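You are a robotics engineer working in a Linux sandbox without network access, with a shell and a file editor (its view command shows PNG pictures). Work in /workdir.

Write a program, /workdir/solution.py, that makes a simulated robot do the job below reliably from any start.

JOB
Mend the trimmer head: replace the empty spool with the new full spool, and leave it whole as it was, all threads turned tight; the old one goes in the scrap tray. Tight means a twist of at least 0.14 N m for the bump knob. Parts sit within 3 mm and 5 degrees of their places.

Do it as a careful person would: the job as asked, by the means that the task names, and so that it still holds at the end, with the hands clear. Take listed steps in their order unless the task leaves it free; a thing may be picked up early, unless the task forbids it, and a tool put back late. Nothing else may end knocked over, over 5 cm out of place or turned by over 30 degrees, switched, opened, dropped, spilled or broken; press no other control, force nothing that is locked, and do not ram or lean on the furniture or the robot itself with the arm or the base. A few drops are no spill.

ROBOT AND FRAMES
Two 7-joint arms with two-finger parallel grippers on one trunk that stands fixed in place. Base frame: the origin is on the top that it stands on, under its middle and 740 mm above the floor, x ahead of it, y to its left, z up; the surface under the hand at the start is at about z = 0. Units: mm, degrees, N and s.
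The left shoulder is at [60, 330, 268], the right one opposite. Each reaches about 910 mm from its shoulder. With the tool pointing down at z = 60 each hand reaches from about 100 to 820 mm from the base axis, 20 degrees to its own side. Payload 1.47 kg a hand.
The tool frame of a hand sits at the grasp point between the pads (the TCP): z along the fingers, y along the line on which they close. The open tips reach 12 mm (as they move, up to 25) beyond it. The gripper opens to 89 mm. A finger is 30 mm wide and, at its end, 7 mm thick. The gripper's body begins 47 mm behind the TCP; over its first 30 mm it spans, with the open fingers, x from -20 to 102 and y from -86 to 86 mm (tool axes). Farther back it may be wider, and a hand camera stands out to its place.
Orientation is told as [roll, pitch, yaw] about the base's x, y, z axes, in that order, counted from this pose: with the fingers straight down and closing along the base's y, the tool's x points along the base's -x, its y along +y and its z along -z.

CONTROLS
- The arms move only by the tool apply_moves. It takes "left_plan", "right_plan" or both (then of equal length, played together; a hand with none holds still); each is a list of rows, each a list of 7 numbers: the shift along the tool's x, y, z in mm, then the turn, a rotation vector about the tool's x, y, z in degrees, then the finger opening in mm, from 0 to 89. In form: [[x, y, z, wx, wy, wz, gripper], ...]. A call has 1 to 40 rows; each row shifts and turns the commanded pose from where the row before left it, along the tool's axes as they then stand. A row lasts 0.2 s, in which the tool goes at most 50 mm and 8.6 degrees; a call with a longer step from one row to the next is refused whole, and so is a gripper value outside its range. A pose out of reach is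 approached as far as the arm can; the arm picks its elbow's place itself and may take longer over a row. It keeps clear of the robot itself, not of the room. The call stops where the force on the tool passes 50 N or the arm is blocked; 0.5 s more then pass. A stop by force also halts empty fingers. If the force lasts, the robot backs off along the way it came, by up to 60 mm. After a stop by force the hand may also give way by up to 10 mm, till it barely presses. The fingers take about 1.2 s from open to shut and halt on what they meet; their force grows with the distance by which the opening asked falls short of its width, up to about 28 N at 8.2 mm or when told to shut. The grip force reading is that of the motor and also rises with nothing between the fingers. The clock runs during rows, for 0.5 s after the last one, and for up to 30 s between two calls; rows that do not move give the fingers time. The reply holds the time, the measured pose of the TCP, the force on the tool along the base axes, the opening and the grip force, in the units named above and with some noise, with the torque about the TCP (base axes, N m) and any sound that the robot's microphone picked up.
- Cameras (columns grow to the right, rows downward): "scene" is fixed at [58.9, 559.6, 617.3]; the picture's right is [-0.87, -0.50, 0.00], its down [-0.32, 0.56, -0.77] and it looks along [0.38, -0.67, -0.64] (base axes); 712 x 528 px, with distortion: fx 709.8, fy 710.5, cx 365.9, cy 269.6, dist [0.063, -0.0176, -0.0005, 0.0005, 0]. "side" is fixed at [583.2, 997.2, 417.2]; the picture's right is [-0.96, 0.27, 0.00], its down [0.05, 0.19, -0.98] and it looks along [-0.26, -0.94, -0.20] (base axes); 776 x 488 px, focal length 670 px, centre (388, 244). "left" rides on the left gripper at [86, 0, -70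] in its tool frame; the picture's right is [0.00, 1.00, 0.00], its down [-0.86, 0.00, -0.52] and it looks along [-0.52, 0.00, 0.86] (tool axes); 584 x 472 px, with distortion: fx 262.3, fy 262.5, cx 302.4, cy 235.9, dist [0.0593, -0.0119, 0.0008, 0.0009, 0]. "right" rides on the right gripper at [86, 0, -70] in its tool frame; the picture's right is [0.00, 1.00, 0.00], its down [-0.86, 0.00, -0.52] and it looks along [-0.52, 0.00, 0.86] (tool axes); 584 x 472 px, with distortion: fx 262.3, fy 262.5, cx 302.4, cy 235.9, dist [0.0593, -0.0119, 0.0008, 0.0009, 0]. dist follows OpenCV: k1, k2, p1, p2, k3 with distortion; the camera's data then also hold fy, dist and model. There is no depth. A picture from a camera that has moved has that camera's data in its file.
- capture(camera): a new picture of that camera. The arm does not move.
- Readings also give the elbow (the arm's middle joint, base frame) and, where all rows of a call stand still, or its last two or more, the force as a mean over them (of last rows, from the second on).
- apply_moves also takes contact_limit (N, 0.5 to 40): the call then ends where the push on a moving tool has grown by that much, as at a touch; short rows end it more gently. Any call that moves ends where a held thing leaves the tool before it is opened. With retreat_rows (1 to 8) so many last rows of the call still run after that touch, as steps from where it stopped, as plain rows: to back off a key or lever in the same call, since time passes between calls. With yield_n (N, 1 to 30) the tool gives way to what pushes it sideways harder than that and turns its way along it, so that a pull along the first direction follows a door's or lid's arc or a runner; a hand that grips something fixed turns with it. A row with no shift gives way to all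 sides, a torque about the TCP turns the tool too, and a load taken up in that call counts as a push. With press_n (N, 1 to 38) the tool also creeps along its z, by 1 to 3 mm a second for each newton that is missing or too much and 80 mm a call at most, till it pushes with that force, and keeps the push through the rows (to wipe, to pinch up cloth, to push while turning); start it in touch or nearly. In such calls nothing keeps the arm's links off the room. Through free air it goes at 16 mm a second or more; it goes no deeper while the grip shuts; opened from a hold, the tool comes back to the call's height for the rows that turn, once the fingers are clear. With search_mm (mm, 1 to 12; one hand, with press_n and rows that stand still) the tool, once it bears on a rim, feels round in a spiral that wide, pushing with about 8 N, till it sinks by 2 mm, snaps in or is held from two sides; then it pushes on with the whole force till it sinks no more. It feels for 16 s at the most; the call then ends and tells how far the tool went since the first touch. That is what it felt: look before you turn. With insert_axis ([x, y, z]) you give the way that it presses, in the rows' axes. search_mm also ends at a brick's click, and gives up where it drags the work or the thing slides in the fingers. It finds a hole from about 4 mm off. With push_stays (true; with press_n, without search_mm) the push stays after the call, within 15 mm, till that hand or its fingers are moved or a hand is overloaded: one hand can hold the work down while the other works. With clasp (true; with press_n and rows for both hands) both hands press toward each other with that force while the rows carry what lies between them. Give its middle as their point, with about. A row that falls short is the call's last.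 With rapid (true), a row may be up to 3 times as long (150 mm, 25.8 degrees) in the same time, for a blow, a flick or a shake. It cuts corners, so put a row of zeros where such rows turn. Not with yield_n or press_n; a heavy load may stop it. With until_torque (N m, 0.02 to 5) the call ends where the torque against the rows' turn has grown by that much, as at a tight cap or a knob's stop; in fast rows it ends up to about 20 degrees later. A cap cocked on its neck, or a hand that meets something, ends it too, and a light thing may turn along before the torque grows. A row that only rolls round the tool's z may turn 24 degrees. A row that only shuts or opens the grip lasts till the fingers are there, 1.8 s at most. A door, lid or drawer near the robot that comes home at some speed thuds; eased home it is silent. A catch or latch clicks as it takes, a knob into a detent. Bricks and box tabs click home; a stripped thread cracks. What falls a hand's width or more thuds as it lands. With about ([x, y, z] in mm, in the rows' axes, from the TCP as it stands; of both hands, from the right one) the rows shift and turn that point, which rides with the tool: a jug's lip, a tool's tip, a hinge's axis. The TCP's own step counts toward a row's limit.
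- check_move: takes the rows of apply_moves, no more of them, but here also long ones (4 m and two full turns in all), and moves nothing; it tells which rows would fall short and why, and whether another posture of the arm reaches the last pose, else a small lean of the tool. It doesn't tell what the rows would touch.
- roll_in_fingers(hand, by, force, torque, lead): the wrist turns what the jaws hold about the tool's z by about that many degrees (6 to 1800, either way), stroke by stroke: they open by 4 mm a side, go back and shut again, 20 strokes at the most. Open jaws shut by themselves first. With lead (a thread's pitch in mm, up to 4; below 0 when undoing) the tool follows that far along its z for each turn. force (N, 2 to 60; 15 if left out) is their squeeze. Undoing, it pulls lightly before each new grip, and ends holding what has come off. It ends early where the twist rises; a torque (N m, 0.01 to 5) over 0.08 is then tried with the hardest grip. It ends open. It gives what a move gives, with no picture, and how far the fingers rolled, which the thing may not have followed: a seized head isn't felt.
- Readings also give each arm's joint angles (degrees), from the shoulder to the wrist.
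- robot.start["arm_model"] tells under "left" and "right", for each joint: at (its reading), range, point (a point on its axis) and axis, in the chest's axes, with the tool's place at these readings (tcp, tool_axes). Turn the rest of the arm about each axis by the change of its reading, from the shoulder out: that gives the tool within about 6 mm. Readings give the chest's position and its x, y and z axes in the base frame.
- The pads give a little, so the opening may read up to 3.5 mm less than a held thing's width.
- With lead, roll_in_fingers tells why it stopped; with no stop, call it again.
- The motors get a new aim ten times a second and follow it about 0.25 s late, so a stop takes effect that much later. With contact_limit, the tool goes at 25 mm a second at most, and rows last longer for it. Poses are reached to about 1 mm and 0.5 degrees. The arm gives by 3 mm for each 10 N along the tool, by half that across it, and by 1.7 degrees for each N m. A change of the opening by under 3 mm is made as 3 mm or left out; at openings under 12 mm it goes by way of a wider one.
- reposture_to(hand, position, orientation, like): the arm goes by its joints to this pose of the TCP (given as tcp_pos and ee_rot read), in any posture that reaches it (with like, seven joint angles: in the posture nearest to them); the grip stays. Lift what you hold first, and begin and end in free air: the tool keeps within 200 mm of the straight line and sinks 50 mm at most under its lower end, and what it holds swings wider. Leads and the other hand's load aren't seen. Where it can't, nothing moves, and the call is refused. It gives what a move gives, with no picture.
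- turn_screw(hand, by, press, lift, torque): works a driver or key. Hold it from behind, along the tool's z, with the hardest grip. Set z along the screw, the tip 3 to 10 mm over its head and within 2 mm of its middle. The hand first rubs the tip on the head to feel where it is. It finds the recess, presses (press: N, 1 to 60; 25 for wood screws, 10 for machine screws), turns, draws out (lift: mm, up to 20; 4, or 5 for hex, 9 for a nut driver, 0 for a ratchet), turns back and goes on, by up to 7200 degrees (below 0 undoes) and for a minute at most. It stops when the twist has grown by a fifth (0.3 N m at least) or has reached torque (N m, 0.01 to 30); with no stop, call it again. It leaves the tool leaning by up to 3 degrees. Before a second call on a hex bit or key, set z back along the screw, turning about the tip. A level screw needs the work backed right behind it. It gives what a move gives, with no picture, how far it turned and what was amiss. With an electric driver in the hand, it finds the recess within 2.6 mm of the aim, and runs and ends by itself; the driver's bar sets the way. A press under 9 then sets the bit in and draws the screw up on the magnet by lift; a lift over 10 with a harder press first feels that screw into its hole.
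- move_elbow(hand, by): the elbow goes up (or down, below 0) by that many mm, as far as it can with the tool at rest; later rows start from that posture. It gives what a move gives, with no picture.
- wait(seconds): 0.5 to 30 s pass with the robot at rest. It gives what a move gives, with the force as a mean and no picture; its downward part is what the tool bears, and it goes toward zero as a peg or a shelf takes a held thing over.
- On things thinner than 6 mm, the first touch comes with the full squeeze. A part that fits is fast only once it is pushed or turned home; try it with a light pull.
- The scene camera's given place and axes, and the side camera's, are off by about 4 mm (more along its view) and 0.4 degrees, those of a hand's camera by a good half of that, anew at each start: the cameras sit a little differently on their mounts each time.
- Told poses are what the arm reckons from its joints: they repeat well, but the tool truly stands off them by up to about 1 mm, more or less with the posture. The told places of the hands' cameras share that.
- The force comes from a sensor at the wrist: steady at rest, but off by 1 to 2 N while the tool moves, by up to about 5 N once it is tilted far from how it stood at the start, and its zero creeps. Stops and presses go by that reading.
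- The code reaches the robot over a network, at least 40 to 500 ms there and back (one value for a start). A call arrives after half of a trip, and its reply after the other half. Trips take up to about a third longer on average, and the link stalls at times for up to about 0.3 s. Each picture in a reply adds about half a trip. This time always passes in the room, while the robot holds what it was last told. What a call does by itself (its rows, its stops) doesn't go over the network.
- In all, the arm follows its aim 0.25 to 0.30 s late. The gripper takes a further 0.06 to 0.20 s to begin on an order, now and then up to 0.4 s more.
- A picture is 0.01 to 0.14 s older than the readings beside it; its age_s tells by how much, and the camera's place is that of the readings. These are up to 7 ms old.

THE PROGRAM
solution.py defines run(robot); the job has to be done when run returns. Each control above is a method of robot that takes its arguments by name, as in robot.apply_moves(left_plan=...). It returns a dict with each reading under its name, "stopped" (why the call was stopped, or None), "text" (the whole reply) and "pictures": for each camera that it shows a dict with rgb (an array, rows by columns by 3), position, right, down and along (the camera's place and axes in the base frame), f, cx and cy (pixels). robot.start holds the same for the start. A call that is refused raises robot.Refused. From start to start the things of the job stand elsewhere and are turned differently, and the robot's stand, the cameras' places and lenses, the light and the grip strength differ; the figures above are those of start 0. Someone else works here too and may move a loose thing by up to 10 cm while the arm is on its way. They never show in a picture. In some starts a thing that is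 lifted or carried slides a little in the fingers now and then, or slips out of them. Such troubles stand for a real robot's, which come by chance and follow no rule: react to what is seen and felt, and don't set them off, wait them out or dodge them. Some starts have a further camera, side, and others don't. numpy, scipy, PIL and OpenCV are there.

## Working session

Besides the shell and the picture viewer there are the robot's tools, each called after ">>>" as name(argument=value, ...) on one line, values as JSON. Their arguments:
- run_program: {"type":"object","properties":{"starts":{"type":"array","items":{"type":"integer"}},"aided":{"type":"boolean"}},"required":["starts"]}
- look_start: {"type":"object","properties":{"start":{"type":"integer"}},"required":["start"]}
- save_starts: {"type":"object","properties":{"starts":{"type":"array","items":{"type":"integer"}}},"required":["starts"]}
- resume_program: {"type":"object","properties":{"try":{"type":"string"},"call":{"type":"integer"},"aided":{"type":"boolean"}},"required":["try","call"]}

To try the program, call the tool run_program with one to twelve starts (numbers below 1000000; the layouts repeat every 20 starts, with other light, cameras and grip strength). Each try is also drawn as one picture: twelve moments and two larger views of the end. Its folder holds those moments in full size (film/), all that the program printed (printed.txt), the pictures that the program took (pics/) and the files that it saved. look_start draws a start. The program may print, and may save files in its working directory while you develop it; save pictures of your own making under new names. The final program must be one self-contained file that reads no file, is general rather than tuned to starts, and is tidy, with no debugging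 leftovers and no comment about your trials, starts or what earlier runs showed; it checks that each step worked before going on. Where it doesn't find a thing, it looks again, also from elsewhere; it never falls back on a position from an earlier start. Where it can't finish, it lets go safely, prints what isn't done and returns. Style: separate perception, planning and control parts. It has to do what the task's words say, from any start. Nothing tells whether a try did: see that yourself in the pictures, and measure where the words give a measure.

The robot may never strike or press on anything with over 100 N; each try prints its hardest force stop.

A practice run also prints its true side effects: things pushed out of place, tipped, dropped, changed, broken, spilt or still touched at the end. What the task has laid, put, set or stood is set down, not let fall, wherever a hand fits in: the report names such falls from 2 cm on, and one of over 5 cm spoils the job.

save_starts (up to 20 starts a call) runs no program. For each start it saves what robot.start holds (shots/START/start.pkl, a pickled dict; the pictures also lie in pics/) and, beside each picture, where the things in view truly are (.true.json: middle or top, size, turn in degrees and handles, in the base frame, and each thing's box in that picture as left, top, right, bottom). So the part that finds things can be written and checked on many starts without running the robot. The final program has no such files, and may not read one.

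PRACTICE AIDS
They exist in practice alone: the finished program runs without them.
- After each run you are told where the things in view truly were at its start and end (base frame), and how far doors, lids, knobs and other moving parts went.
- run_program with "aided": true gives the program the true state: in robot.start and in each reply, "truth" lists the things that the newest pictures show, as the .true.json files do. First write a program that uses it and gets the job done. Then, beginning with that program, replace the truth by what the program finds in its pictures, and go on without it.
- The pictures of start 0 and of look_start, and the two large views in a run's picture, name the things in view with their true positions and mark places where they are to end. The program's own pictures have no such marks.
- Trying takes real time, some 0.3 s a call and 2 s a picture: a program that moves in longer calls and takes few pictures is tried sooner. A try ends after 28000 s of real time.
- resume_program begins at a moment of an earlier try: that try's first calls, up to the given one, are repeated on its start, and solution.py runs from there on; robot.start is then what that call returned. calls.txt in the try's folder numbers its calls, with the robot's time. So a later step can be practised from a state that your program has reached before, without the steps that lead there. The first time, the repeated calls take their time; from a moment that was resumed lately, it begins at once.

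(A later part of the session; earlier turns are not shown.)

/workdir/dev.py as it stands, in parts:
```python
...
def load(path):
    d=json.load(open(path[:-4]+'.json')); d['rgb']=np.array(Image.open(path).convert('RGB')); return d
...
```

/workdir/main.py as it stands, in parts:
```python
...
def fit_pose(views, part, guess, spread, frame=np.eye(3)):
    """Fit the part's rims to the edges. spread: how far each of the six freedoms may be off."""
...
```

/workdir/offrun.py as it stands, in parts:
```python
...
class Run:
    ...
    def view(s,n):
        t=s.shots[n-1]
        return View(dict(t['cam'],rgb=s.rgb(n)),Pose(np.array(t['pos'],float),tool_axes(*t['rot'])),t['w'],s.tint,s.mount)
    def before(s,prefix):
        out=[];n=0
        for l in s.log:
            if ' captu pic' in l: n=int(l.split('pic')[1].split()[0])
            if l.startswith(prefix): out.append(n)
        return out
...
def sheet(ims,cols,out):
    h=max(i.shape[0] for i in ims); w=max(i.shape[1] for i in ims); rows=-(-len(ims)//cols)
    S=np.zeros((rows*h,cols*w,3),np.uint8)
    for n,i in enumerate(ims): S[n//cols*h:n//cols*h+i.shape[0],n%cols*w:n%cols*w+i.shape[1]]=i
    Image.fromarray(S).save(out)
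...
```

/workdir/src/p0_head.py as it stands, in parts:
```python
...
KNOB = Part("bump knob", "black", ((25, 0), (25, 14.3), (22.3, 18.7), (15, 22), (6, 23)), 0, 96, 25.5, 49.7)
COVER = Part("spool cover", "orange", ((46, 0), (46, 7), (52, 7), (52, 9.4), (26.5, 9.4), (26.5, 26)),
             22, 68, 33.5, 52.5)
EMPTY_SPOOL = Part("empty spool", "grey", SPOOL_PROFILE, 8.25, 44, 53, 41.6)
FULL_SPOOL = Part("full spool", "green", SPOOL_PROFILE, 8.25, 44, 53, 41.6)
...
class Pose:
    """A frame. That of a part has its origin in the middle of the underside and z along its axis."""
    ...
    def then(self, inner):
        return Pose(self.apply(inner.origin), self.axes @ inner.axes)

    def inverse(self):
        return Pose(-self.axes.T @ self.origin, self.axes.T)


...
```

>>> run_program(starts=[41,44,48,50,51,52,53,54,55,56,57,58], aided=true)

```text
start 41: the program ran to its end; ended at 508 s after 298 calls; force stops 0; side effects: none; picture: runs/021_start41/film.png
truly, at the start (base frame, mm): full spool middle [210.0, 136.0, 26.0], turned -15.0 degrees; spool cover middle [258.0, -50.0, 81.0], turned -90.0 degrees; bump knob middle [258.0, -50.0, 108.0], turned -90.0 degrees; scrap top [318.0, -250.0, 4.0], turned -90.0 degrees; trimmer head leaflet middle [538.0, -92.0, 133.0], turned -81.0 degrees; scrap tray middle [318.0, -250.0, 16.0], turned -90.0 degrees; air filter pod middle [354.0, 335.0, 28.0], turned -90.0 degrees; carburetor middle [272.0, 329.0, 32.0], turned -90.0 degrees; cap nut middle [222.0, 321.0, 20.0], turned -90.0 degrees
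truly, at the end (base frame, mm): full spool middle [259.0, -50.0, 70.0], turned -15.0 degrees; spool cover middle [258.0, -50.0, 81.0], turned -72.0 degrees; bump knob middle [258.0, -50.0, 108.0], turned 84.0 degrees; empty spool middle [322.0, -248.0, 30.0], turned -134.0 degrees; scrap top [318.0, -250.0, 4.0], turned -90.0 degrees; trimmer head leaflet middle [538.0, -92.0, 133.0], turned -81.0 degrees; small spark plug middle [270.0, 421.0, 39.0], turned -90.0 degrees; scrap tray middle [318.0, -250.0, 16.0], turned -90.0 degrees; reed block middle [354.0, 417.0, 28.0], turned -90.0 degrees; finned head middle [393.0, 535.0, 12.0], turned 0.0 degrees; plug cap middle [270.0, 377.0, 30.0], turned -90.0 degrees; engine leaflet middle [566.0, 610.0, 133.0], turned -90.0 degrees; cap nut middle [222.0, 429.0, 20.0], turned -90.0 degrees; air filter pod middle [354.0, 335.0, 28.0], turned -90.0 degrees; cap nut middle [222.0, 393.0, 20.0], turned -90.0 degrees; carburetor middle [272.0, 329.0, 32.0], turned -90.0 degrees
The spool is changed and the knob is tight.

start 44: the program ran to its end; ended at 301 s after 158 calls; force stops 0; side effects: th spool old is still touched; picture: runs/021_start44/film.png
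truly, at the start (base frame, mm): full spool middle [294.0, 171.0, 26.0], turned 153.0 degrees; spool cover middle [208.0, -50.0, 81.0], turned -90.0 degrees; bump knob middle [208.0, -50.0, 108.0], turned -90.0 degrees; scrap top [268.0, -250.0, 4.0], turned -90.0 degrees; trimmer head leaflet middle [482.0, -124.0, 133.0], turned -87.0 degrees; scrap tray middle [268.0, -250.0, 16.0], turned -90.0 degrees; air filter pod middle [304.0, 335.0, 28.0], turned -90.0 degrees; carburetor middle [222.0, 329.0, 32.0], turned -90.0 degrees
truly, at the end (base frame, mm): full spool middle [294.0, 171.0, 26.0], turned 153.0 degrees; spool cover middle [168.0, 108.0, 13.0], turned -90.0 degrees; bump knob middle [375.0, 205.0, 12.0], turned 53.0 degrees; empty spool middle [290.0, -180.0, 353.0], turned -73.0 degrees; scrap top [268.0, -250.0, 4.0], turned -90.0 degrees; trimmer head leaflet middle [482.0, -124.0, 133.0], turned -87.0 degrees; engine leaflet middle [516.0, 610.0, 133.0], turned -90.0 degrees; scrap tray middle [268.0, -250.0, 16.0], turned -90.0 degrees; reed block middle [304.0, 417.0, 28.0], turned -90.0 degrees; finned head middle [343.0, 535.0, 12.0], turned 0.0 degrees; small spark plug middle [220.0, 421.0, 39.0], turned -90.0 degrees; cylinder barrel middle [343.0, 675.0, 27.0], turned -180.0 degrees; plug cap middle [220.0, 377.0, 30.0], turned -90.0 degrees; air filter pod middle [304.0, 335.0, 28.0], turned -90.0 degrees; cap nut middle [172.0, 429.0, 20.0], turned -90.0 degrees; carburetor middle [222.0, 329.0, 32.0], turned -90.0 degrees
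Stopped: the empty spool could not be put in the tray. Not done: put the empty spool in the scrap tray; put in the full spool; snap on the cover; screw the knob tight; take the hand away.

start 48: the program ran to its end; ended at 501 s after 299 calls; force stops 0; side effects: none; picture: runs/021_start48/film.png
truly, at the start (base frame, mm): full spool middle [293.0, 113.0, 26.0], turned -43.0 degrees; spool cover middle [258.0, -50.0, 81.0], turned -90.0 degrees; bump knob middle [258.0, -50.0, 108.0], turned -90.0 degrees; scrap top [318.0, -250.0, 4.0], turned -90.0 degrees; trimmer head leaflet middle [536.0, -160.0, 133.0], turned -84.0 degrees; scrap tray middle [318.0, -250.0, 16.0], turned -90.0 degrees; air filter pod middle [354.0, 335.0, 28.0], turned -90.0 degrees; carburetor middle [272.0, 329.0, 32.0], turned -90.0 degrees; cap nut middle [222.0, 321.0, 20.0], turned -90.0 degrees; plug cap middle [270.0, 377.0, 30.0], turned -90.0 degrees; cap nut middle [222.0, 357.0, 20.0], turned -90.0 degrees; reed block middle [354.0, 417.0, 28.0], turned -90.0 degrees; small spark plug middle [270.0, 421.0, 39.0], turned -90.0 degrees; cap nut middle [222.0, 393.0, 20.0], turned -90.0 degrees
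truly, at the end (base frame, mm): full spool middle [258.0, -50.0, 70.0], turned -43.0 degrees; spool cover middle [258.0, -50.0, 81.0], turned -75.0 degrees; bump knob middle [258.0, -50.0, 108.0], turned 144.0 degrees; empty spool middle [319.0, -248.0, 30.0], turned -130.0 degrees; scrap top [318.0, -250.0, 4.0], turned -90.0 degrees; small spark plug middle [270.0, 421.0, 39.0], turned -90.0 degrees; trimmer head leaflet middle [536.0, -160.0, 133.0], turned -84.0 degrees; scrap tray middle [318.0, -250.0, 16.0], turned -90.0 degrees; reed block middle [354.0, 417.0, 28.0], turned -90.0 degrees; finned head middle [393.0, 535.0, 12.0], turned 0.0 degrees; plug cap middle [270.0, 377.0, 30.0], turned -90.0 degrees; engine leaflet middle [566.0, 610.0, 133.0], turned -90.0 degrees; cap nut middle [222.0, 429.0, 20.0], turned -90.0 degrees; cap nut middle [222.0, 393.0, 20.0], turned -90.0 degrees; air filter pod middle [354.0, 335.0, 28.0], turned -90.0 degrees; carburetor middle [272.0, 329.0, 32.0], turned -90.0 degrees
The spool is changed and the knob is tight.

start 50: the program ran to its end; ended at 523 s after 300 calls; force stops 0; side effects: none; picture: runs/021_start50/film.png
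truly, at the start (base frame, mm): full spool middle [272.0, 94.0, 26.0], turned 152.0 degrees; spool cover middle [308.0, -50.0, 81.0], turned -90.0 degrees; bump knob middle [308.0, -50.0, 108.0], turned -90.0 degrees; scrap top [368.0, -250.0, 4.0], turned -90.0 degrees; scrap tray middle [368.0, -250.0, 16.0], turned -90.0 degrees; trimmer head leaflet middle [603.0, -101.0, 133.0], turned -84.0 degrees; carburetor middle [322.0, 329.0, 32.0], turned -90.0 degrees; air filter pod middle [404.0, 335.0, 28.0], turned -90.0 degrees; cap nut middle [272.0, 321.0, 20.0], turned -90.0 degrees
truly, at the end (base frame, mm): full spool middle [309.0, -50.0, 70.0], turned 152.0 degrees; spool cover middle [308.0, -50.0, 81.0], turned -91.0 degrees; bump knob middle [308.0, -50.0, 108.0], turned 129.0 degrees; empty spool middle [368.0, -244.0, 30.0], turned -130.0 degrees; scrap top [368.0, -250.0, 4.0], turned -90.0 degrees; small spark plug middle [320.0, 421.0, 39.0], turned -90.0 degrees; trimmer head leaflet middle [603.0, -101.0, 133.0], turned -84.0 degrees; scrap tray middle [368.0, -250.0, 16.0], turned -90.0 degrees; reed block middle [404.0, 417.0, 28.0], turned -90.0 degrees; plug cap middle [320.0, 377.0, 30.0], turned -90.0 degrees; cap nut middle [272.0, 429.0, 20.0], turned -90.0 degrees; cap nut middle [272.0, 393.0, 20.0], turned -90.0 degrees; finned head middle [443.0, 535.0, 12.0], turned 0.0 degrees; carburetor middle [322.0, 329.0, 32.0], turned -90.0 degrees; cap nut middle [272.0, 357.0, 20.0], turned -90.0 degrees; air filter pod middle [404.0, 335.0, 28.0], turned -90.0 degrees
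The spool is changed and the knob is tight.

start 51: the program ran to its end; ended at 195 s after 125 calls; force stops 0; side effects: none; picture: runs/021_start51/film.png
truly, at the start (base frame, mm): full spool middle [207.0, 102.0, 26.0], turned -137.0 degrees; spool cover middle [308.0, -100.0, 81.0], turned -90.0 degrees; bump knob middle [308.0, -100.0, 108.0], turned -90.0 degrees; scrap top [368.0, -300.0, 4.0], turned -90.0 degrees; scrap tray middle [368.0, -300.0, 16.0], turned -90.0 degrees; trimmer head leaflet middle [587.0, -129.0, 133.0], turned -100.0 degrees; carburetor middle [322.0, 279.0, 32.0], turned -90.0 degrees
truly, at the end (base frame, mm): full spool middle [207.0, 102.0, 26.0], turned -137.0 degrees; spool cover middle [344.0, 59.0, 13.0], turned -105.0 degrees; bump knob middle [184.0, -4.0, 12.0], turned -65.0 degrees; empty spool middle [308.0, -100.0, 70.0], turned -90.0 degrees; scrap top [368.0, -300.0, 4.0], turned -90.0 degrees; carburetor middle [322.0, 279.0, 32.0], turned -90.0 degrees; air filter pod middle [404.0, 285.0, 28.0], turned -90.0 degrees; cap nut middle [272.0, 271.0, 20.0], turned -90.0 degrees; trimmer head leaflet middle [587.0, -129.0, 133.0], turned -100.0 degrees; plug cap middle [320.0, 327.0, 30.0], turned -90.0 degrees; cap nut middle [272.0, 307.0, 20.0], turned -90.0 degrees; small spark plug middle [320.0, 371.0, 39.0], turned -90.0 degrees; cylinder barrel middle [443.0, 625.0, 27.0], turned -180.0 degrees; cap nut middle [272.0, 343.0, 20.0], turned -90.0 degrees; reed block middle [404.0, 367.0, 28.0], turned -90.0 degrees; finned head middle [443.0, 485.0, 12.0], turned 0.0 degrees
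lost in take off the cover

start 52: the program ran to its end; ended at 465 s after 298 calls; force stops 0; side effects: none; picture: runs/021_start52/film.png
truly, at the start (base frame, mm): full spool middle [86.0, 112.0, 26.0], turned 140.0 degrees; spool cover middle [258.0, -100.0, 81.0], turned -90.0 degrees; bump knob middle [258.0, -100.0, 108.0], turned -90.0 degrees; scrap top [318.0, -300.0, 4.0], turned -90.0 degrees; trimmer head leaflet middle [531.0, -178.0, 133.0], turned -87.0 degrees; scrap tray middle [318.0, -300.0, 16.0], turned -90.0 degrees
truly, at the end (base frame, mm): full spool middle [259.0, -100.0, 70.0], turned 65.0 degrees; spool cover middle [258.0, -100.0, 81.0], turned -90.0 degrees; bump knob middle [258.0, -100.0, 108.0], turned 84.0 degrees; empty spool middle [319.0, -296.0, 30.0], turned -130.0 degrees; scrap top [318.0, -300.0, 4.0], turned -90.0 degrees; trimmer head leaflet middle [531.0, -178.0, 133.0], turned -87.0 degrees; scrap tray middle [318.0, -300.0, 16.0], turned -90.0 degrees; cylinder barrel middle [393.0, 625.0, 27.0], turned 180.0 degrees; engine leaflet middle [567.0, 560.0, 133.0], turned -90.0 degrees; finned head middle [393.0, 485.0, 12.0], turned 0.0 degrees; small spark plug middle [270.0, 371.0, 39.0], turned -90.0 degrees; reed block middle [354.0, 367.0, 28.0], turned -90.0 degrees; cap nut middle [222.0, 379.0, 20.0], turned -90.0 degrees; plug cap middle [270.0, 327.0, 30.0], turned -90.0 degrees; head gasket middle [354.0, 721.0, 19.0], turned -90.0 degrees; cap nut middle [222.0, 343.0, 20.0], turned -90.0 degrees
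The spool is changed and the knob is tight.

start 53: the program ran to its end; ended at 546 s after 300 calls; force stops 0; side effects: none; picture: runs/021_start53/film.png
truly, at the start (base frame, mm): full spool middle [273.0, 77.0, 26.0], turned 139.0 degrees; spool cover middle [308.0, -150.0, 81.0], turned -90.0 degrees; bump knob middle [308.0, -150.0, 108.0], turned -90.0 degrees; scrap top [368.0, -350.0, 4.0], turned -90.0 degrees; trimmer head leaflet middle [603.0, -173.0, 133.0], turned -91.0 degrees; scrap tray middle [368.0, -350.0, 16.0], turned -90.0 degrees; carburetor middle [322.0, 229.0, 32.0], turned -90.0 degrees; air filter pod middle [404.0, 235.0, 28.0], turned -90.0 degrees; cap nut middle [272.0, 221.0, 20.0], turned -90.0 degrees; plug cap middle [320.0, 277.0, 30.0], turned -90.0 degrees; cap nut middle [272.0, 257.0, 20.0], turned -90.0 degrees
truly, at the end (base frame, mm): full spool middle [308.0, -149.0, 70.0], turned 141.0 degrees; spool cover middle [308.0, -150.0, 81.0], turned -141.0 degrees; bump knob middle [308.0, -150.0, 108.0], turned 99.0 degrees; empty spool middle [365.0, -344.0, 30.0], turned -130.0 degrees; scrap top [368.0, -350.0, 4.0], turned -90.0 degrees; trimmer head leaflet middle [603.0, -173.0, 133.0], turned -91.0 degrees; scrap tray middle [368.0, -350.0, 16.0], turned -90.0 degrees; small spark plug middle [320.0, 321.0, 39.0], turned -90.0 degrees; finned head middle [443.0, 435.0, 12.0], turned 0.0 degrees; engine leaflet middle [617.0, 510.0, 133.0], turned -90.0 degrees; reed block middle [404.0, 317.0, 28.0], turned -90.0 degrees; cap nut middle [272.0, 329.0, 20.0], turned -90.0 degrees; plug cap middle [320.0, 277.0, 30.0], turned -90.0 degrees; cap nut middle [272.0, 293.0, 20.0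], turned -90.0 degrees
The spool is changed and the knob is tight.

start 54: the program ran to its end; ended at 450 s after 296 calls; force stops 0; side effects: none; picture: runs/021_start54/film.png
truly, at the start (base frame, mm): full spool middle [174.0, 155.0, 26.0], turned 158.0 degrees; spool cover middle [258.0, -50.0, 81.0], turned -90.0 degrees; bump knob middle [258.0, -50.0, 108.0], turned -90.0 degrees; scrap top [318.0, -250.0, 4.0], turned -90.0 degrees; trimmer head leaflet middle [529.0, 6.0, 133.0], turned -92.0 degrees; scrap tray middle [318.0, -250.0, 16.0], turned -90.0 degrees; carburetor middle [272.0, 329.0, 32.0], turned -90.0 degrees
truly, at the end (base frame, mm): full spool middle [259.0, -49.0, 70.0], turned 158.0 degrees; spool cover middle [258.0, -50.0, 81.0], turned -90.0 degrees; bump knob middle [258.0, -50.0, 108.0], turned -28.0 degrees; empty spool middle [320.0, -246.0, 30.0], turned -132.0 degrees; scrap top [318.0, -250.0, 4.0], turned -90.0 degrees; trimmer head leaflet middle [529.0, 6.0, 133.0], turned -92.0 degrees; scrap tray middle [318.0, -250.0, 16.0], turned -90.0 degrees; small spark plug middle [270.0, 421.0, 39.0], turned -90.0 degrees; reed block middle [354.0, 417.0, 28.0], turned -90.0 degrees; finned head middle [393.0, 535.0, 12.0], turned 0.0 degrees; plug cap middle [270.0, 377.0, 30.0], turned -90.0 degrees; engine leaflet middle [566.0, 610.0, 133.0], turned -90.0 degrees; cap nut middle [222.0, 429.0, 20.0], turned -90.0 degrees; cylinder barrel middle [393.0, 675.0, 27.0], turned -180.0 degrees; cap nut middle [222.0, 393.0, 20.0], turned -90.0 degrees; air filter pod middle [354.0, 335.0, 28.0], turned -90.0 degrees
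Stopped: it found no way there; nothing moved. Not done: screw the knob tight; take the hand away.

start 55: the program ran to its end; ended at 498 s after 299 calls; force stops 0; side effects: none; picture: runs/021_start55/film.png
truly, at the start (base frame, mm): full spool middle [251.0, 90.0, 26.0], turned 24.0 degrees; spool cover middle [208.0, -100.0, 81.0], turned -90.0 degrees; bump knob middle [208.0, -100.0, 108.0], turned -90.0 degrees; scrap top [268.0, -300.0, 4.0], turned -90.0 degrees; trimmer head leaflet middle [494.0, -153.0, 133.0], turned -96.0 degrees; scrap tray middle [268.0, -300.0, 16.0], turned -90.0 degrees; air filter pod middle [304.0, 285.0, 28.0], turned -90.0 degrees
truly, at the end (base frame, mm): full spool middle [208.0, -100.0, 70.0], turned 24.0 degrees; spool cover middle [208.0, -100.0, 81.0], turned -91.0 degrees; bump knob middle [208.0, -100.0, 108.0], turned 84.0 degrees; empty spool middle [287.0, -294.0, 30.0], turned -131.0 degrees; scrap top [268.0, -300.0, 4.0], turned -90.0 degrees; engine leaflet middle [516.0, 560.0, 133.0], turned -90.0 degrees; trimmer head leaflet middle [494.0, -153.0, 133.0], turned -96.0 degrees; scrap tray middle [268.0, -300.0, 16.0], turned -90.0 degrees; finned head middle [343.0, 485.0, 12.0], turned 0.0 degrees; reed block middle [304.0, 367.0, 28.0], turned -90.0 degrees; small spark plug middle [220.0, 371.0, 39.0], turned -90.0 degrees; plug cap middle [220.0, 327.0, 30.0], turned -90.0 degrees; cap nut middle [172.0, 379.0, 20.0], turned -90.0 degrees; air filter pod middle [304.0, 285.0, 28.0], turned -90.0 degrees; cap nut middle [172.0, 343.0, 20.0], turned -90.0 degrees
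The spool is changed and the knob is tight.

start 56: the program ran to its end; ended at 502 s after 315 calls; force stops 0; side effects: none; picture: runs/021_start56/film.png
truly, at the start (base frame, mm): full spool middle [366.0, -6.0, 26.0], turned -95.0 degrees; spool cover middle [258.0, -50.0, 81.0], turned -90.0 degrees; bump knob middle [258.0, -50.0, 108.0], turned -90.0 degrees; scrap top [318.0, -250.0, 4.0], turned -90.0 degrees; trimmer head leaflet middle [547.0, 20.0, 133.0], turned -83.0 degrees; air filter pod middle [354.0, 335.0, 28.0], turned -90.0 degrees; scrap tray middle [318.0, -250.0, 16.0], turned -90.0 degrees; carburetor middle [272.0, 329.0, 32.0], turned -90.0 degrees; cap nut middle [222.0, 321.0, 20.0], turned -90.0 degrees; plug cap middle [270.0, 377.0, 30.0], turned -90.0 degrees; cap nut middle [222.0, 357.0, 20.0], turned -90.0 degrees; reed block middle [354.0, 417.0, 28.0], turned -90.0 degrees
truly, at the end (base frame, mm): full spool middle [257.0, -50.0, 70.0], turned -5.0 degrees; spool cover middle [258.0, -50.0, 81.0], turned -72.0 degrees; bump knob middle [258.0, -50.0, 108.0], turned -96.0 degrees; empty spool middle [318.0, -249.0, 30.0], turned -134.0 degrees; scrap top [318.0, -250.0, 4.0], turned -90.0 degrees; trimmer head leaflet middle [547.0, 20.0, 133.0], turned -83.0 degrees; small spark plug middle [270.0, 421.0, 39.0], turned -90.0 degrees; scrap tray middle [318.0, -250.0, 16.0], turned -90.0 degrees; reed block middle [354.0, 417.0, 28.0], turned -90.0 degrees; finned head middle [393.0, 535.0, 12.0], turned 0.0 degrees; plug cap middle [270.0, 377.0, 30.0], turned -90.0 degrees; engine leaflet middle [566.0, 610.0, 133.0], turned -90.0 degrees; cap nut middle [222.0, 429.0, 20.0], turned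 -90.0 degrees; cap nut middle [222.0, 393.0, 20.0], turned -90.0 degrees; air filter pod middle [354.0, 335.0, 28.0], turned -90.0 degrees; carburetor middle [272.0, 329.0, 32.0], turned -90.0 degrees
The spool is changed and the knob is tight.

start 57: the program ran to its end; ended at 464 s after 291 calls; force stops 0; side effects: none; picture: runs/021_start57/film.png
truly, at the start (base frame, mm): full spool middle [301.0, 81.0, 26.0], turned -113.0 degrees; spool cover middle [258.0, -50.0, 81.0], turned -90.0 degrees; bump knob middle [258.0, -50.0, 108.0], turned -90.0 degrees; scrap top [318.0, -250.0, 4.0], turned -90.0 degrees; trimmer head leaflet middle [509.0, 16.0, 133.0], turned -92.0 degrees; scrap tray middle [318.0, -250.0, 16.0], turned -90.0 degrees; air filter pod middle [354.0, 335.0, 28.0], turned -90.0 degrees; carburetor middle [272.0, 329.0, 32.0], turned -90.0 degrees; cap nut middle [222.0, 321.0, 20.0], turned -90.0 degrees; plug cap middle [270.0, 377.0, 30.0], turned -90.0 degrees; cap nut middle [222.0, 357.0, 20.0], turned -90.0 degrees; reed block middle [354.0, 417.0, 28.0], turned -90.0 degrees
truly, at the end (base frame, mm): full spool middle [258.0, -50.0, 70.0], turned -68.0 degrees; spool cover middle [258.0, -50.0, 81.0], turned -90.0 degrees; bump knob middle [258.0, -50.0, 108.0], turned 24.0 degrees; empty spool middle [318.0, -248.0, 30.0], turned -130.0 degrees; scrap top [318.0, -250.0, 4.0], turned -90.0 degrees; trimmer head leaflet middle [509.0, 16.0, 133.0], turned -92.0 degrees; small spark plug middle [270.0, 421.0, 39.0], turned -90.0 degrees; scrap tray middle [318.0, -250.0, 16.0], turned -90.0 degrees; reed block middle [354.0, 417.0, 28.0], turned -90.0 degrees; finned head middle [393.0,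 535.0, 12.0], turned 0.0 degrees; plug cap middle [270.0, 377.0, 30.0], turned -90.0 degrees; engine leaflet middle [567.0, 610.0, 133.0], turned -90.0 degrees; cap nut middle [222.0, 429.0, 20.0], turned -90.0 degrees; cap nut middle [222.0, 393.0, 20.0], turned -90.0 degrees; air filter pod middle [354.0, 335.0, 28.0], turned -90.0 degrees; carburetor middle [272.0, 329.0, 32.0], turned -90.0 degrees
The spool is changed and the knob is tight.

start 58: the program ran to its end; ended at 522 s after 298 calls; force stops 0; side effects: none; picture: runs/021_start58/film.png
truly, at the start (base frame, mm): full spool middle [234.0, 145.0, 26.0], turned 69.0 degrees; spool cover middle [258.0, -50.0, 81.0], turned -90.0 degrees; bump knob middle [258.0, -50.0, 108.0], turned -90.0 degrees; scrap top [318.0, -250.0, 4.0], turned -90.0 degrees; trimmer head leaflet middle [528.0, 69.0, 133.0], turned -81.0 degrees; scrap tray middle [318.0, -250.0, 16.0], turned -90.0 degrees; air filter pod middle [354.0, 335.0, 28.0], turned -90.0 degrees; carburetor middle [272.0, 329.0, 32.0], turned -90.0 degrees; plug cap middle [270.0, 377.0, 30.0], turned -90.0 degrees
truly, at the end (base frame, mm): full spool middle [258.0, -50.0, 70.0], turned 69.0 degrees; spool cover middle [258.0, -50.0, 81.0], turned -90.0 degrees; bump knob middle [258.0, -50.0, 108.0], turned 31.0 degrees; empty spool middle [320.0, -251.0, 30.0], turned -131.0 degrees; scrap top [318.0, -250.0, 4.0], turned -90.0 degrees; trimmer head leaflet middle [528.0, 69.0, 133.0], turned -81.0 degrees; small spark plug middle [270.0, 421.0, 39.0], turned -90.0 degrees; scrap tray middle [318.0, -250.0, 16.0], turned -90.0 degrees; reed block middle [354.0, 417.0, 28.0], turned -90.0 degrees; plug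 cap middle [270.0, 377.0, 30.0], turned -90.0 degrees; engine leaflet middle [567.0, 610.0, 133.0], turned -90.0 degrees; cap nut middle [222.0, 429.0, 20.0], turned -90.0 degrees; cap nut middle [222.0, 393.0, 20.0], turned -90.0 degrees; air filter pod middle [354.0, 335.0, 28.0], turned -90.0 degrees; carburetor middle [272.0, 329.0, 32.0], turned -90.0 degrees; cap nut middle [222.0, 357.0, 20.0], turned -90.0 degrees
The spool is changed and the knob is tight.
```

```bash
cd /workdir; cat > ev.py <<'EOF'
"""summarise odd events in the logs of a run"""
import sys,glob,re,numpy as np
for f in sorted(glob.glob(f'runs/{sys.argv[1]}_*/log.txt')):
    out=[]; step=''
    for l in open(f):
        l=l.strip()
        if l.startswith('# STEP'): step=l[7:]
        if l.startswith('# hold'):
            m=re.findall(r'\[([^\]]*)\]',l); a,ax,b,bx=[np.array(x.split(),float) for x in m[:4]]
            o=float(l.split(' o')[-1].split()[0]) if ' o0' in l or ' o1' in l else 1
            if np.linalg.norm(a-b)>2.7 or np.linalg.norm(ax-bx)>4 or o<0.6: out.append(l[2:])
        elif l.startswith('# free'):
            n,k=map(float,l.split()[2:4])
            if k>8+0.05*n or n<50: out.append(l[2:]+' in '+step)
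        elif l.startswith('# above') and abs(float(l.split()[2]))>2.5: out.append(l[2:]+' in '+step)
        elif l.startswith('# twist'): 
            if float(l.split()[2])>0.7: out.append(l[2:])
        elif l.startswith('# !'): out.append(l[2:])
        elif 'heard' in l and not re.search('heard: (pop|snap)',l): out.append(l.split()[0]+' '+l[l.index('heard'):][:60])
        elif 'left the tool' in l and 'snap on' not in step: out.append(l.split()[0]+' slip in '+step)
        elif 'out of reach' in l or 'blocked' in l: out.append(l[:60]+' OUT OF REACH')
        elif ' repos' in l and not l.startswith('2 '): out.append(l.split()[0]+' repos')
    print(f.split('/')[1],'; '.join(out))
EOF
python3 ev.py 021; tail -12 runs/021_start51/log.txt | cut -c1-260;  tail -5 runs/021_start54/log.txt | cut -c1-260; grep -A14 'hold empty' runs/021_start44/log.txt | head -16 | cut -c1-220
```

```text
021_start41 hold spool cover [ 0.8  0.  40.1] ax[-0.2  0. ] o0.93 f0.99 s0.85 was [ 0.  0. 34.] ax[0. 0.]
021_start44 free 222 141 in put the empty spool in the scrap tray; free 219 142 in put the empty spool in the scrap tray; free 221 135 in put the empty spool in the scrap tray; free 223 138 in put the empty spool in the scrap tray
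021_start48 209 repos
021_start50 above 3.60 in screw the knob tight
021_start51 120 heard: thud', 'stopped in row 11 (right hand): the held thin
021_start52 hold bump knob [ 1.2  0.3 20.1] ax[-5.2  0. ] o0.87 f0.95 s0.87 was [ 0.  0. 21.] ax[0. 0.]
021_start53 above 49.72 in put in the full spool
021_start54 above 2.90 in screw the knob tight; twist 0.77 227.70
021_start55 hold bump knob [ 9.5  3.3 11.7] ax[-12.1   0. ] o0.66 f0.93 s0.80 was [ 0.   0.  19.8] ax[0. 0.]; hold bump knob [-0.2  0.  20.1] ax[-0.9  0. ] o0.91 f0.87 s0.88 was [ 9.5  3.3 11.7] ax[-12.1   0. ]; 133 repos
021_start56 hold bump knob [ 1.4 -0.1 18.7] ax[-4.4  0. ] o0.85 f0.98 s0.87 was [ 0.   0.  19.7] ax[0. 0.]; hold bump knob [ 0.5 -0.1 20.1] ax[0.5 0. ] o1.00 f0.97 s0.87 was [ 1.4 -0.1 18.7] ax[-4.4  0. ]; 143 repos; hold full spool [ 1.5 -0.2 58.1] ax[-0.3 -0. ] o0.97 f0.86 s0.84 was [ 0.   0.  52.8] ax[0. 0.]; hold spool cover [ 0.3  0.3 42.3] ax[-0.2  0. ] o0.89 f0.99 s0.86 was [ 0.   0.  34.2] ax[0. 0.]
021_start57 145 repos
021_start58 hold bump knob [-0.9  0.  28.1] ax[0.2 0. ] o0.94 f0.96 s0.92 was [ 0.   0.  24.9] ax[0. 0.]; above 2.72 in screw the knob tight; twist 0.72 196.50
# hold spool cover [ 0.   0.2 33.9] ax[-0.1  0. ] o0.92 f1.00 s0.82 was [ 0.   0.  33.8] ax[0. 0.]
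117 check every row is in reach
118 apply t186.4 r6 [344.0, 60.1, 179.6] [-0.1, 0.1, 159.9] F[-0.3, -0.5, -0.4] Tz0.01 w53.6 ey-105  
119 captu pic10 bump[184, -4, 12]t0y-65 spool[344, 60, 159]t0y-90 empty[308, -100, 70]t0y-90 full[207, 102, 26]t0y-137 scrap[368, -300, 16]t0y-90
# hold spool cover [-0.7  0.  34. ] ax[-0.2 -0. ] o0.95 f0.99 s0.81 was [ 0.   0.  33.8] ax[0. 0.]
# free 277 0
120 apply t189.1 r28 [344.2, 60.1, 128.8] [-0.1, 0.0, 159.9] F[0.2, -0.4, 0.2] Tz0.0 w30.1 ey-96 {'contact_limit': 5.0} ['heard: thud', 'stopped in row 11 (right hand): the held thing left the tool; the commanded pose is now the measured one']
121 apply t191.1 r1 [343.9, 60.2, 128.9] [0.0, 0.0, 160.0] F[-0.1, -0.3, -0.1] Tz-0.01 w88.7 ey-96  
122 apply t192.8 r5 [343.9, 60.2, 128.9] [0.0, 0.0, 160.0] F[-0.1, -0.2, 0.0] Tz-0.01 w88.7 ey-96  
123 captu pic11 bump[184, -4, 12]t0y-65 spool[344, 59, 13]t0y-105 empty[308, -100, 70]t0y-90 full[207, 102, 26]t0y-137 scrap[368, -300, 16]t0y-90
124 apply t194.6 r5 [344.2, 59.9, 300.5] [0.0, 0.1, 160.0] F[-0.3, -0.3, -0.3] Tz0.0 w88.7 ey-126  
125 captu pic12 bump[184, -4, 12]t0y-65 spool[344, 59, 13]t0y-105 empty[308, -100, 70]t0y-90 full[207, 102, 26]t0y-137
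# twist 0.77 227.70
# turns 6.02 6.50
293 apply t448.0 r1 [258.5, -49.8, 123.5] [-0.4, 0.2, -133.8] F[0.3, 0.9, -0.6] Tz0.0 w62.4 ey-327  
294 apply t449.0 r2 [258.4, -50.2, 180.4] [-0.3, 0.3, -133.8] F[0.5, 0.6, -0.8] Tz0.0 w62.7 ey-346  
295 apply t450.2 r3 [258.0, -49.6, 249.9] [-0.4, 0.2, -133.9] F[0.4, 0.7, -0.6] Tz0.0 w62.4 ey-357  
# hold empty spool [ 1.  -0.2 52.1] ax[-0.1  0. ] o0.90 f0.82 s0.81 was [ 0.  0. 53.] ax[0. 0.]
135 check every row is in reach
136 apply t271.9 r8 [280.4, -249.6, 179.3] [-0.1, -0.4, 119.8] F[0.1, 0.0, -0.7] Tz0.0 w41.1 ey-257  
137 captu pic13 bump[375, 205, 12]t0y53 spool[168, 108, 13]t0y-90 empty[280, -249, 152]t0y-130 full[294, 171, 26]t0y153 scrap[268, -250, 16]t0y-90
# hold empty spool [ 0.7  0.  51.5] ax[-0.3  0. ] o0.79 f0.84 s0.80 was [ 0.  0. 53.] ax[0. 0.]
# free 222 141
138 check every row is in reach
139 apply t275.8 r8 [289.9, -180.1, 379.4] [-0.1, 0.2, -179.9] F[0.2, -0.3, -0.6] Tz0.0 w41.1 ey-318  
140 captu pic14 bump[375, 205, 12]t0y53 spool[168, 108, 13]t0y-90 empty[290, -180, 352]t0y-70 full[294, 171, 26]t0y153 scrap[268, -250, 16]t0y-90
141 check every row is in reach
142 apply t279.7 r8 [279.4, -246.0, 178.8] [0.3, 0.0, 120.0] F[0.1, -0.2, -0.6] Tz0.01 w41.1 ey-257  
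143 captu pic15 bump[375, 205, 12]t0y53 spool[168, 108, 13]t0y-90 empty[279, -246, 152]t0y-130 full[294, 171, 26]t0y153 scrap[268, -250, 16]t0y-90
# hold empty spool [ 0.6 -0.1 51.8] ax[-0.  0.] o0.77 f0.84 s0.80 was [ 0.  0. 53.] ax[0. 0.]
# free 219 142
144 check every row is in reach
145 apply t283.7 r8 [289.7, -180.2, 380.4] [-0.2, 0.0, 179.9] F[0.2, -0.2, -0.6] Tz0.01 w41.1 ey-317  
```

```bash
cd /workdir && cat > moved.py <<'EOF'
import sys,glob,pickle,numpy as np
for a in sys.argv[1:]:
  for f in sorted(glob.glob(f'runs/{a}_*/shots.pkl')):
    S=pickle.load(open(f,'rb')); last={}
    for i,s in enumerate(S):
        for k,t in s['truth'].items():
            c=np.array(t['centre']); key=k if k!='cap nut' else None
            if key is None: continue
            if k in last and (c[2]<35 or 'leaflet' in k) and abs(c[2]-last[k][2])<3 and np.linalg.norm(c-last[k])>6: print(f,'pic',i+1,k,last[k],'->',c)
            last[k]=c
EOF
python3 moved.py 019 021
cat > t13.py <<'EOF'
from offrun import *
ims=[]
R=Run('021_start44')
for n in (1,13):
    v=R.view(n); ims.append(v.rgb); m=v.masks
    ims.append((np.stack([m['black'],m['table'],m['blue']],-1)*255).astype(np.uint8))
R=Run('021_start55')
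for n in R.before('# hold bump')[:2]:
    v=R.view(n); ims.append(v.rgb)
sheet([cv2.resize(i,None,fx=.75,fy=.75,interpolation=cv2.INTER_AREA) for i in ims],3,'v/a.png')
EOF
python3 t13.py
```

```text
runs/021_start56/shots.pkl pic 21 spool cover [248. 108.  13.] -> [334. 134.  13.]
```

View /workdir/v/a.png

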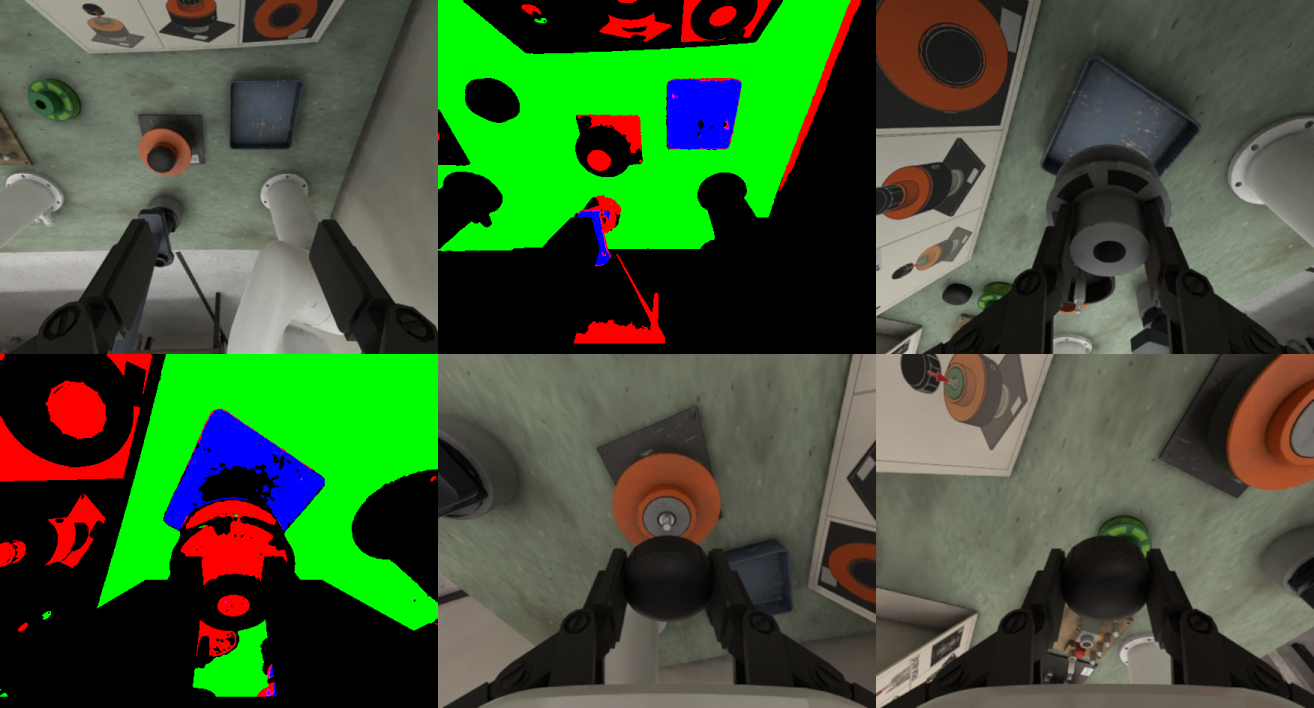

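```bash
cd /workdir && python3 - <<'EOF'
import pickle
S=pickle.load(open('runs/021_start51/shots.pkl','rb'))
print(S[10]['truth']['spool cover']); print(S[5]['truth']['bump knob'])
EOF
cat > t14.py <<'EOF'
from offrun import *
import time
def fit_held(view, part, hold):
    hand=view.hand
    def slid(z): return hand.then(Pose(hold.origin+(0,0,z),hold.axes))
    fits=[fit_pose([view],part,slid(z),(2,1,2,0,0,0),hand.axes) for z in (0,4,8,12)]
    best=max(fits,key=lambda f:f.score)
    tilted=fit_pose([view],part,best.pose,(5,1,4,0,5,0),hand.axes)
    return fits,best,tilted
P={'bump':KNOB,'spool':COVER,'empty':EMPTY_SPOOL,'full':FULL_SPOOL}
HANG=np.diag([-1.,1,-1]); res={k:[] for k in P}
for d in sorted(os.listdir('runs')):
    if d[:3] not in('019','021'): continue
    R=Run(d); L=[l for l in R.log if l.startswith('# hold')]
    for n,l in zip(R.before('# hold'),L):
        k=l.split()[2]; part=P[k]; v=R.view(n); T=R.shots[n-1]['truth'].get(part.name)
        z0=20 if (k=='bump' and n<10) else part.grip
        fits,best,tilted=fit_held(v,part,Pose(np.array([0,0,z0]),HANG))
        b=v.hand.inverse().then(best.pose); t=v.hand.inverse().then(tilted.pose)
        tz=v.hand.origin[2]-(T['centre'][2]-{'bump':11.6,'spool':13,'empty':25.6,'full':25.6}[k])
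        res[k].append((b.origin[0],b.origin[2]-tz,best.score,tilted.score-best.score,180-t.tilt,T['tilt']))
        if abs(b.origin[0])>2 or abs(b.origin[2]-tz)>2.5 or best.score<0.6 or tilted.score-best.score>0.1: print(d,n,k,b.origin,round(tz,1),[round(f.score,2) for f in fits],t.origin,round(180-t.tilt,1),round(tilted.score,2))
np.set_printoptions(precision=2)
for k,r in res.items(): r=np.array(r); print(k,len(r),'mean',r.mean(0),'sd',r.std(0),'min',r.min(0),'max',r.max(0))
EOF
python3 t14.py
```

```text
{'name': 'spool cover', 'centre': [344.0, 59.0, 13.0], 'size': [104.0, 101.0, 26.0], 'yaw': -105.0, 'tilt': 0, 'foot_top_z': [0.0, 26.0]}
{'name': 'bump knob', 'centre': [308.0, -100.0, 172.0], 'size': [50.0, 50.0, 23.0], 'yaw': 85.0, 'tilt': 0, 'foot_top_z': [161.0, 184.0]}
019_start42 6 bump [-1.1 -0.2 23.2] 19.8 [0.78, 0.8, 0.78, 0.03] [ 1.4 -0.3 20.7] 3.8 0.86
019_start43 7 bump [-1.4 -0.4 22.8] 20.3 [0.81, 0.81, 0.81, 0.79] [ 0.1 -0.4 21.5] 2.6 0.84
019_start45 6 bump [-2.5  0.  22.6] 19.9 [0.74, 0.79, 0.05, 0.03] [ 0.1  0.  20.2] 3.5 0.83
019_start45 18 full [ 1.5 -0.  51.2] 52.6 [0.63, 0.63, 0.63, 0.33] [ 1.6 -0.  51.9] 1.0 0.79
019_start46 6 bump [-2.8 -0.2 22.4] 19.7 [0.67, 0.74, 0.67, 0.03] [ 0.3 -0.1 19.4] 4.7 0.82
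021_start41 6 bump [-2.2  0.  22.8] 20.1 [0.66, 0.84, 0.86, 0.01] [-0.7  0.  21.5] 2.3 0.79
021_start48 6 bump [-1.8  0.1 23. ] 20.3 [0.79, 0.81, 0.81, 0.03] [ 0.1  0.2 21.2] 2.8 0.79
021_start50 13 empty [-0.4 -0.2 52.4] 53.7 [0.58, 0.58, 0.08, 0.08] [ 0.6 -0.2 52.2] 0.9 0.6
021_start50 18 full [ 1.3 -1.  51.4] 52.8 [0.58, 0.58, 0.58, 0.2] [ 1.4 -1.  51.6] 0.3 0.6
021_start51 6 bump [-2.3 -0.1 22.7] 20.5 [0.72, 0.75, 0.77, 0.06] [-0.1 -0.1 20.5] 3.1 0.78
021_start52 7 bump [-1.2  0.3 21.6] 20.8 [0.72, 0.69, 0.69, 0.72] [ 1.   0.3 20.3] 5.0 0.82
021_start52 28 bump [-2.2  0.3 27.3] 25.5 [0.69, 0.71, 0.05, 0.09] [-0.5  0.2 25.8] 2.7 0.72
021_start55 14 empty [ 1.   0.1 51.6] 52.7 [0.58, 0.58, 0.58, 0.28] [ 1.3  0.1 51.5] 0.2 0.58
021_start56 17 full [ 1.3 -0.2 51.8] 53.2 [0.82, 0.82, 0.82, 0.82] [ 1.2 -0.1 52.5] 0.8 0.98
021_start57 6 bump [-2.4 -0.1 22.4] 20.1 [0.74, 0.75, 0.05, 0.05] [-0.5 -0.1 20.7] 2.9 0.75
021_start57 7 bump [-2.6  0.3 23.2] 20.3 [0.8, 0.8, 0.8, 0.0] [-1.   0.4 21.8] 2.2 0.79
021_start57 18 full [ 1.1 -0.3 51.1] 52.2 [0.59, 0.59, 0.2, 0.2] [ 1.2 -0.3 51. ] 0.0 0.59
bump 69 mean [-0.73  0.75  0.83  0.    1.32  0.41] sd [0.82 1.   0.1  0.03 1.92 1.65] min [-2.81 -0.8   0.61 -0.07  0.01  0.  ] max [ 0.8   3.37  0.98  0.1  12.42 12.  ]
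spool 68 mean [-0.09  0.17  0.94  0.    0.27  0.03] sd [0.51 0.33 0.04 0.01 0.19 0.17] min [-1.7  -0.49  0.74 -0.02  0.01  0.  ] max [0.85 0.95 1.   0.02 0.71 1.  ]
empty 37 mean [ 0.66 -1.15  0.69  0.    0.28  0.11] sd [0.38 0.43 0.06 0.03 0.23 0.31] min [-0.39 -1.96  0.58 -0.11  0.01  0.  ] max [ 1.35 -0.28  0.82  0.04  0.97  1.  ]
full 32 mean [ 1.01 -1.17  0.76  0.    0.35  0.09] sd [0.54 0.41 0.1  0.05 0.26 0.29] min [-0.23 -1.85  0.58 -0.12  0.01  0.  ] max [ 1.97 -0.22  1.    0.16  1.04  1.  ]
```

```bash
cd /workdir && grep -B7 -A12 'hold bump knob \[ 9.5' runs/021_start55/log.txt | cut -c1-200; grep -B1 '^# hold bump' runs/0{19,21}_*/log.txt | grep -o 'start[0-9]*\|bump\[[^y]*\|ax\[[^]]*\] o' | tr '\n' ' ' | sed 's/start[0-9]* bump\[[^]]*\]//g; s/start/\n/g' | awk '{print}' | tr '\n' '|' | cut -c1-2500
```

```text
# pull False 13.60
96 apply t157.1 r4 [207.4, -100.0, 181.2] [0.3, 0.0, -110.1] F[-0.3, 0.3, 0.0] Tz-0.01 w48.3 ey-247  
97 captu pic6 bump[208, -99, 173]t0y85 spool[208, -100, 81]t0y-90 empty[208, -100, 70]t0y-90 full[251, 90, 26]t0y24 scrap[268, -300, 16]t0y-90
# hold bump knob [ 0.4 -0.  20.2] ax[-1.3  0. ] o0.91 f0.98 s0.88 was [ 0.   0.  19.8] ax[0. 0.]
98 check every row is in reach
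99 apply t161.7 r17 [312.0, 28.6, 180.3] [-0.1, 0.0, 115.3] F[0.0, 0.2, 0.1] Tz0.0 w48.3 ey-121  
100 captu pic7 bump[312, 28, 172]t0y-50 spool[208, -100, 81]t0y-90 empty[208, -100, 70]t0y-90 full[251, 90, 26]t0y24 scrap[268, -300, 16]t0y-90
# hold bump knob [ 9.5  3.3 11.7] ax[-12.1   0. ] o0.66 f0.93 s0.80 was [ 0.   0.  19.8] ax[0. 0.]
# free 177 0
101 apply t169.2 r32 [311.7, 35.3, 25.8] [0.0, -11.5, 115.2] F[-0.5, 0.3, 0.7] Tz0.01 w48.3 ey-91 {'contact_limit': 5.0} ["stopped in row 32 (right hand): the force on the tool changed by as much as w
102 check every row is in reach
103 apply t171.3 r6 [312.7, 34.4, 179.6] [0.1, -11.5, 115.1] F[0.1, 0.2, -0.2] Tz0.02 w48.3 ey-131  
104 apply t175.4 r17 [178.4, 22.3, 180.4] [0.1, -12.1, -110.0] F[0.2, -0.2, -0.2] Tz-0.01 w48.3 ey-234  
105 captu pic8 bump[178, 21, 172]t12y85 spool[208, -100, 81]t0y-90 empty[208, -100, 70]t0y-90 full[251, 90, 26]t0y24 scrap[268, -300, 16]t0y-90
# hold bump knob [-0.2  0.  20.1] ax[-0.9  0. ] o0.91 f0.87 s0.88 was [ 9.5  3.3 11.7] ax[-12.1   0. ]
# free 177 0
106 apply t182.6 r31 [184.3, 28.6, 27.3] [-0.3, -0.9, -110.1] F[0.1, 0.2, 0.0] Tz0.01 w48.3 ey-193 {'contact_limit': 5.0} 
107 apply t184.3 r11 [184.1, 28.5, 23.7] [-0.3, -0.8, -110.1] F[0.1, 0.1, 0.6] Tz0.01 w48.3 ey-191 {'contact_limit': 3.5} ["stopped in row 5 (right hand): the force on the tool changed by as much as w
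108 apply t185.8 r1 [184.1, 28.5, 23.6] [-0.3, -0.8, -110.1] F[0.2, 0.1, 0.2] Tz0.01 w67.2 ey-191  
109 apply t187.7 r6 [183.8, 28.0, 180.5] [-0.3, -0.7, -110.1] F[0.1, -0.1, 0.2] Tz0.0 w67.2 ey-263  
t0 |40 ax[-0.8  0.1] o t0 |40 ax[-0.1  0. ] o t0 |40 ax[-0. -0.] o t0 |40 ax[-0.4  0. ] o t1 |42 ax[-2.9  2. ] o t0 |42 ax[-1.7 -0.2] o t0 |42 ax[ 0.1 -0.1] o t0 |42 ax[-2.1  3.2] o t0 |43 ax[-0.9  0. ] o t0 |43 ax[-3.2 -1.5] o t0 |43 ax[-0.4  0. ] o t0 |43 ax[-0.4 -0. ] o t0 |45 ax[-3.7  0.2] o t0 |45 ax[ 0.  -0.3] o t0 |45 ax[ 0.1 -0.1] o t0 |45 ax[-0.6  0.1] o t0 |46 ax[-4.1 -1.3] o t5 |46 ax[ 1.4 -3.6] o t0 |46 ax[-0.8  0.1] o t0 |46 ax[-0.5 -0. ] o t0 |49 ax[-3.4  1.8] o t1 |49 ax[-0.3  0.2] o t0 |49 ax[0.2 0. ] o t0 |49 ax[0.1 0.1] o t0 |41 ax[-2.9 -0. ] o t1 |41 ax[-2.1  0. ] o t0 |41 ax[-0.1 -0. ] o t0 |41 ax[-0.2 -0. ] o t0 |44 ax[-1. -0.] o t0 |44 ax[-0.3 -0. ] o t0 |48 ax[-3.1 -0. ] o t0 |48 ax[ 0.2 -0. ] o t0 |48 ax[0.2 0. ] o t1 |48 ax[-0.1  0. ] o t0 |50 ax[-1.  0.] o t0 |50 ax[-0.2  0. ] o t0 |50 ax[-0.1  0. ] o t0 |50 ax[-0.1 -0. ] o t0 |51 ax[-3.5 -0. ] o t0 |51 ax[0.3 0. ] o t1 |52 ax[-3.8 -0. ] o t1 |52 ax[-5.2  0. ] o t0 |52 ax[0.2 0. ] o t0 |52 ax[-3.1 -0. ] o t0 |53 ax[-0.  0.] o t0 |53 ax[-0.7  0. ] o t0 |53 ax[0.5 0. ] o t0 |53 ax[0.2 0. ] o t0 |54 ax[-1.5 -0. ] o t0 |54 ax[ 0.5 -0. ] o t0 |54 ax[ 0.3 -0. ] o t0 |54 ax[-0.1 -0. ] o t0 |55 ax[-1.3  0. ] o t0 |55 ax[-12.1   0. ] o t12 |55 ax[-0.9  0. ] o t0 |55 ax[-1.9 -0. ] o t0 |55 ax[0. 0.] o t0 |56 ax[-4.4  0. ] o t5 |56 ax[0.5 0. ] o t0 |56 ax[0.2 0. ] o t0 |56 ax[-0.  0.] o t0 |57 ax[-3.1  0. ] o t0 |57 ax[-2.7  0. ] o t0 |57 ax[ 0.3 -0. ] o t0 |57 ax[-0.8 -0. ] o t0 |58 ax[-0.9 -0. ] o t0 |58 ax[-0.6  0. ] o t0 |58 ax[0.4 0. ] o t0 |58 ax[0.2 0. ] o |
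```

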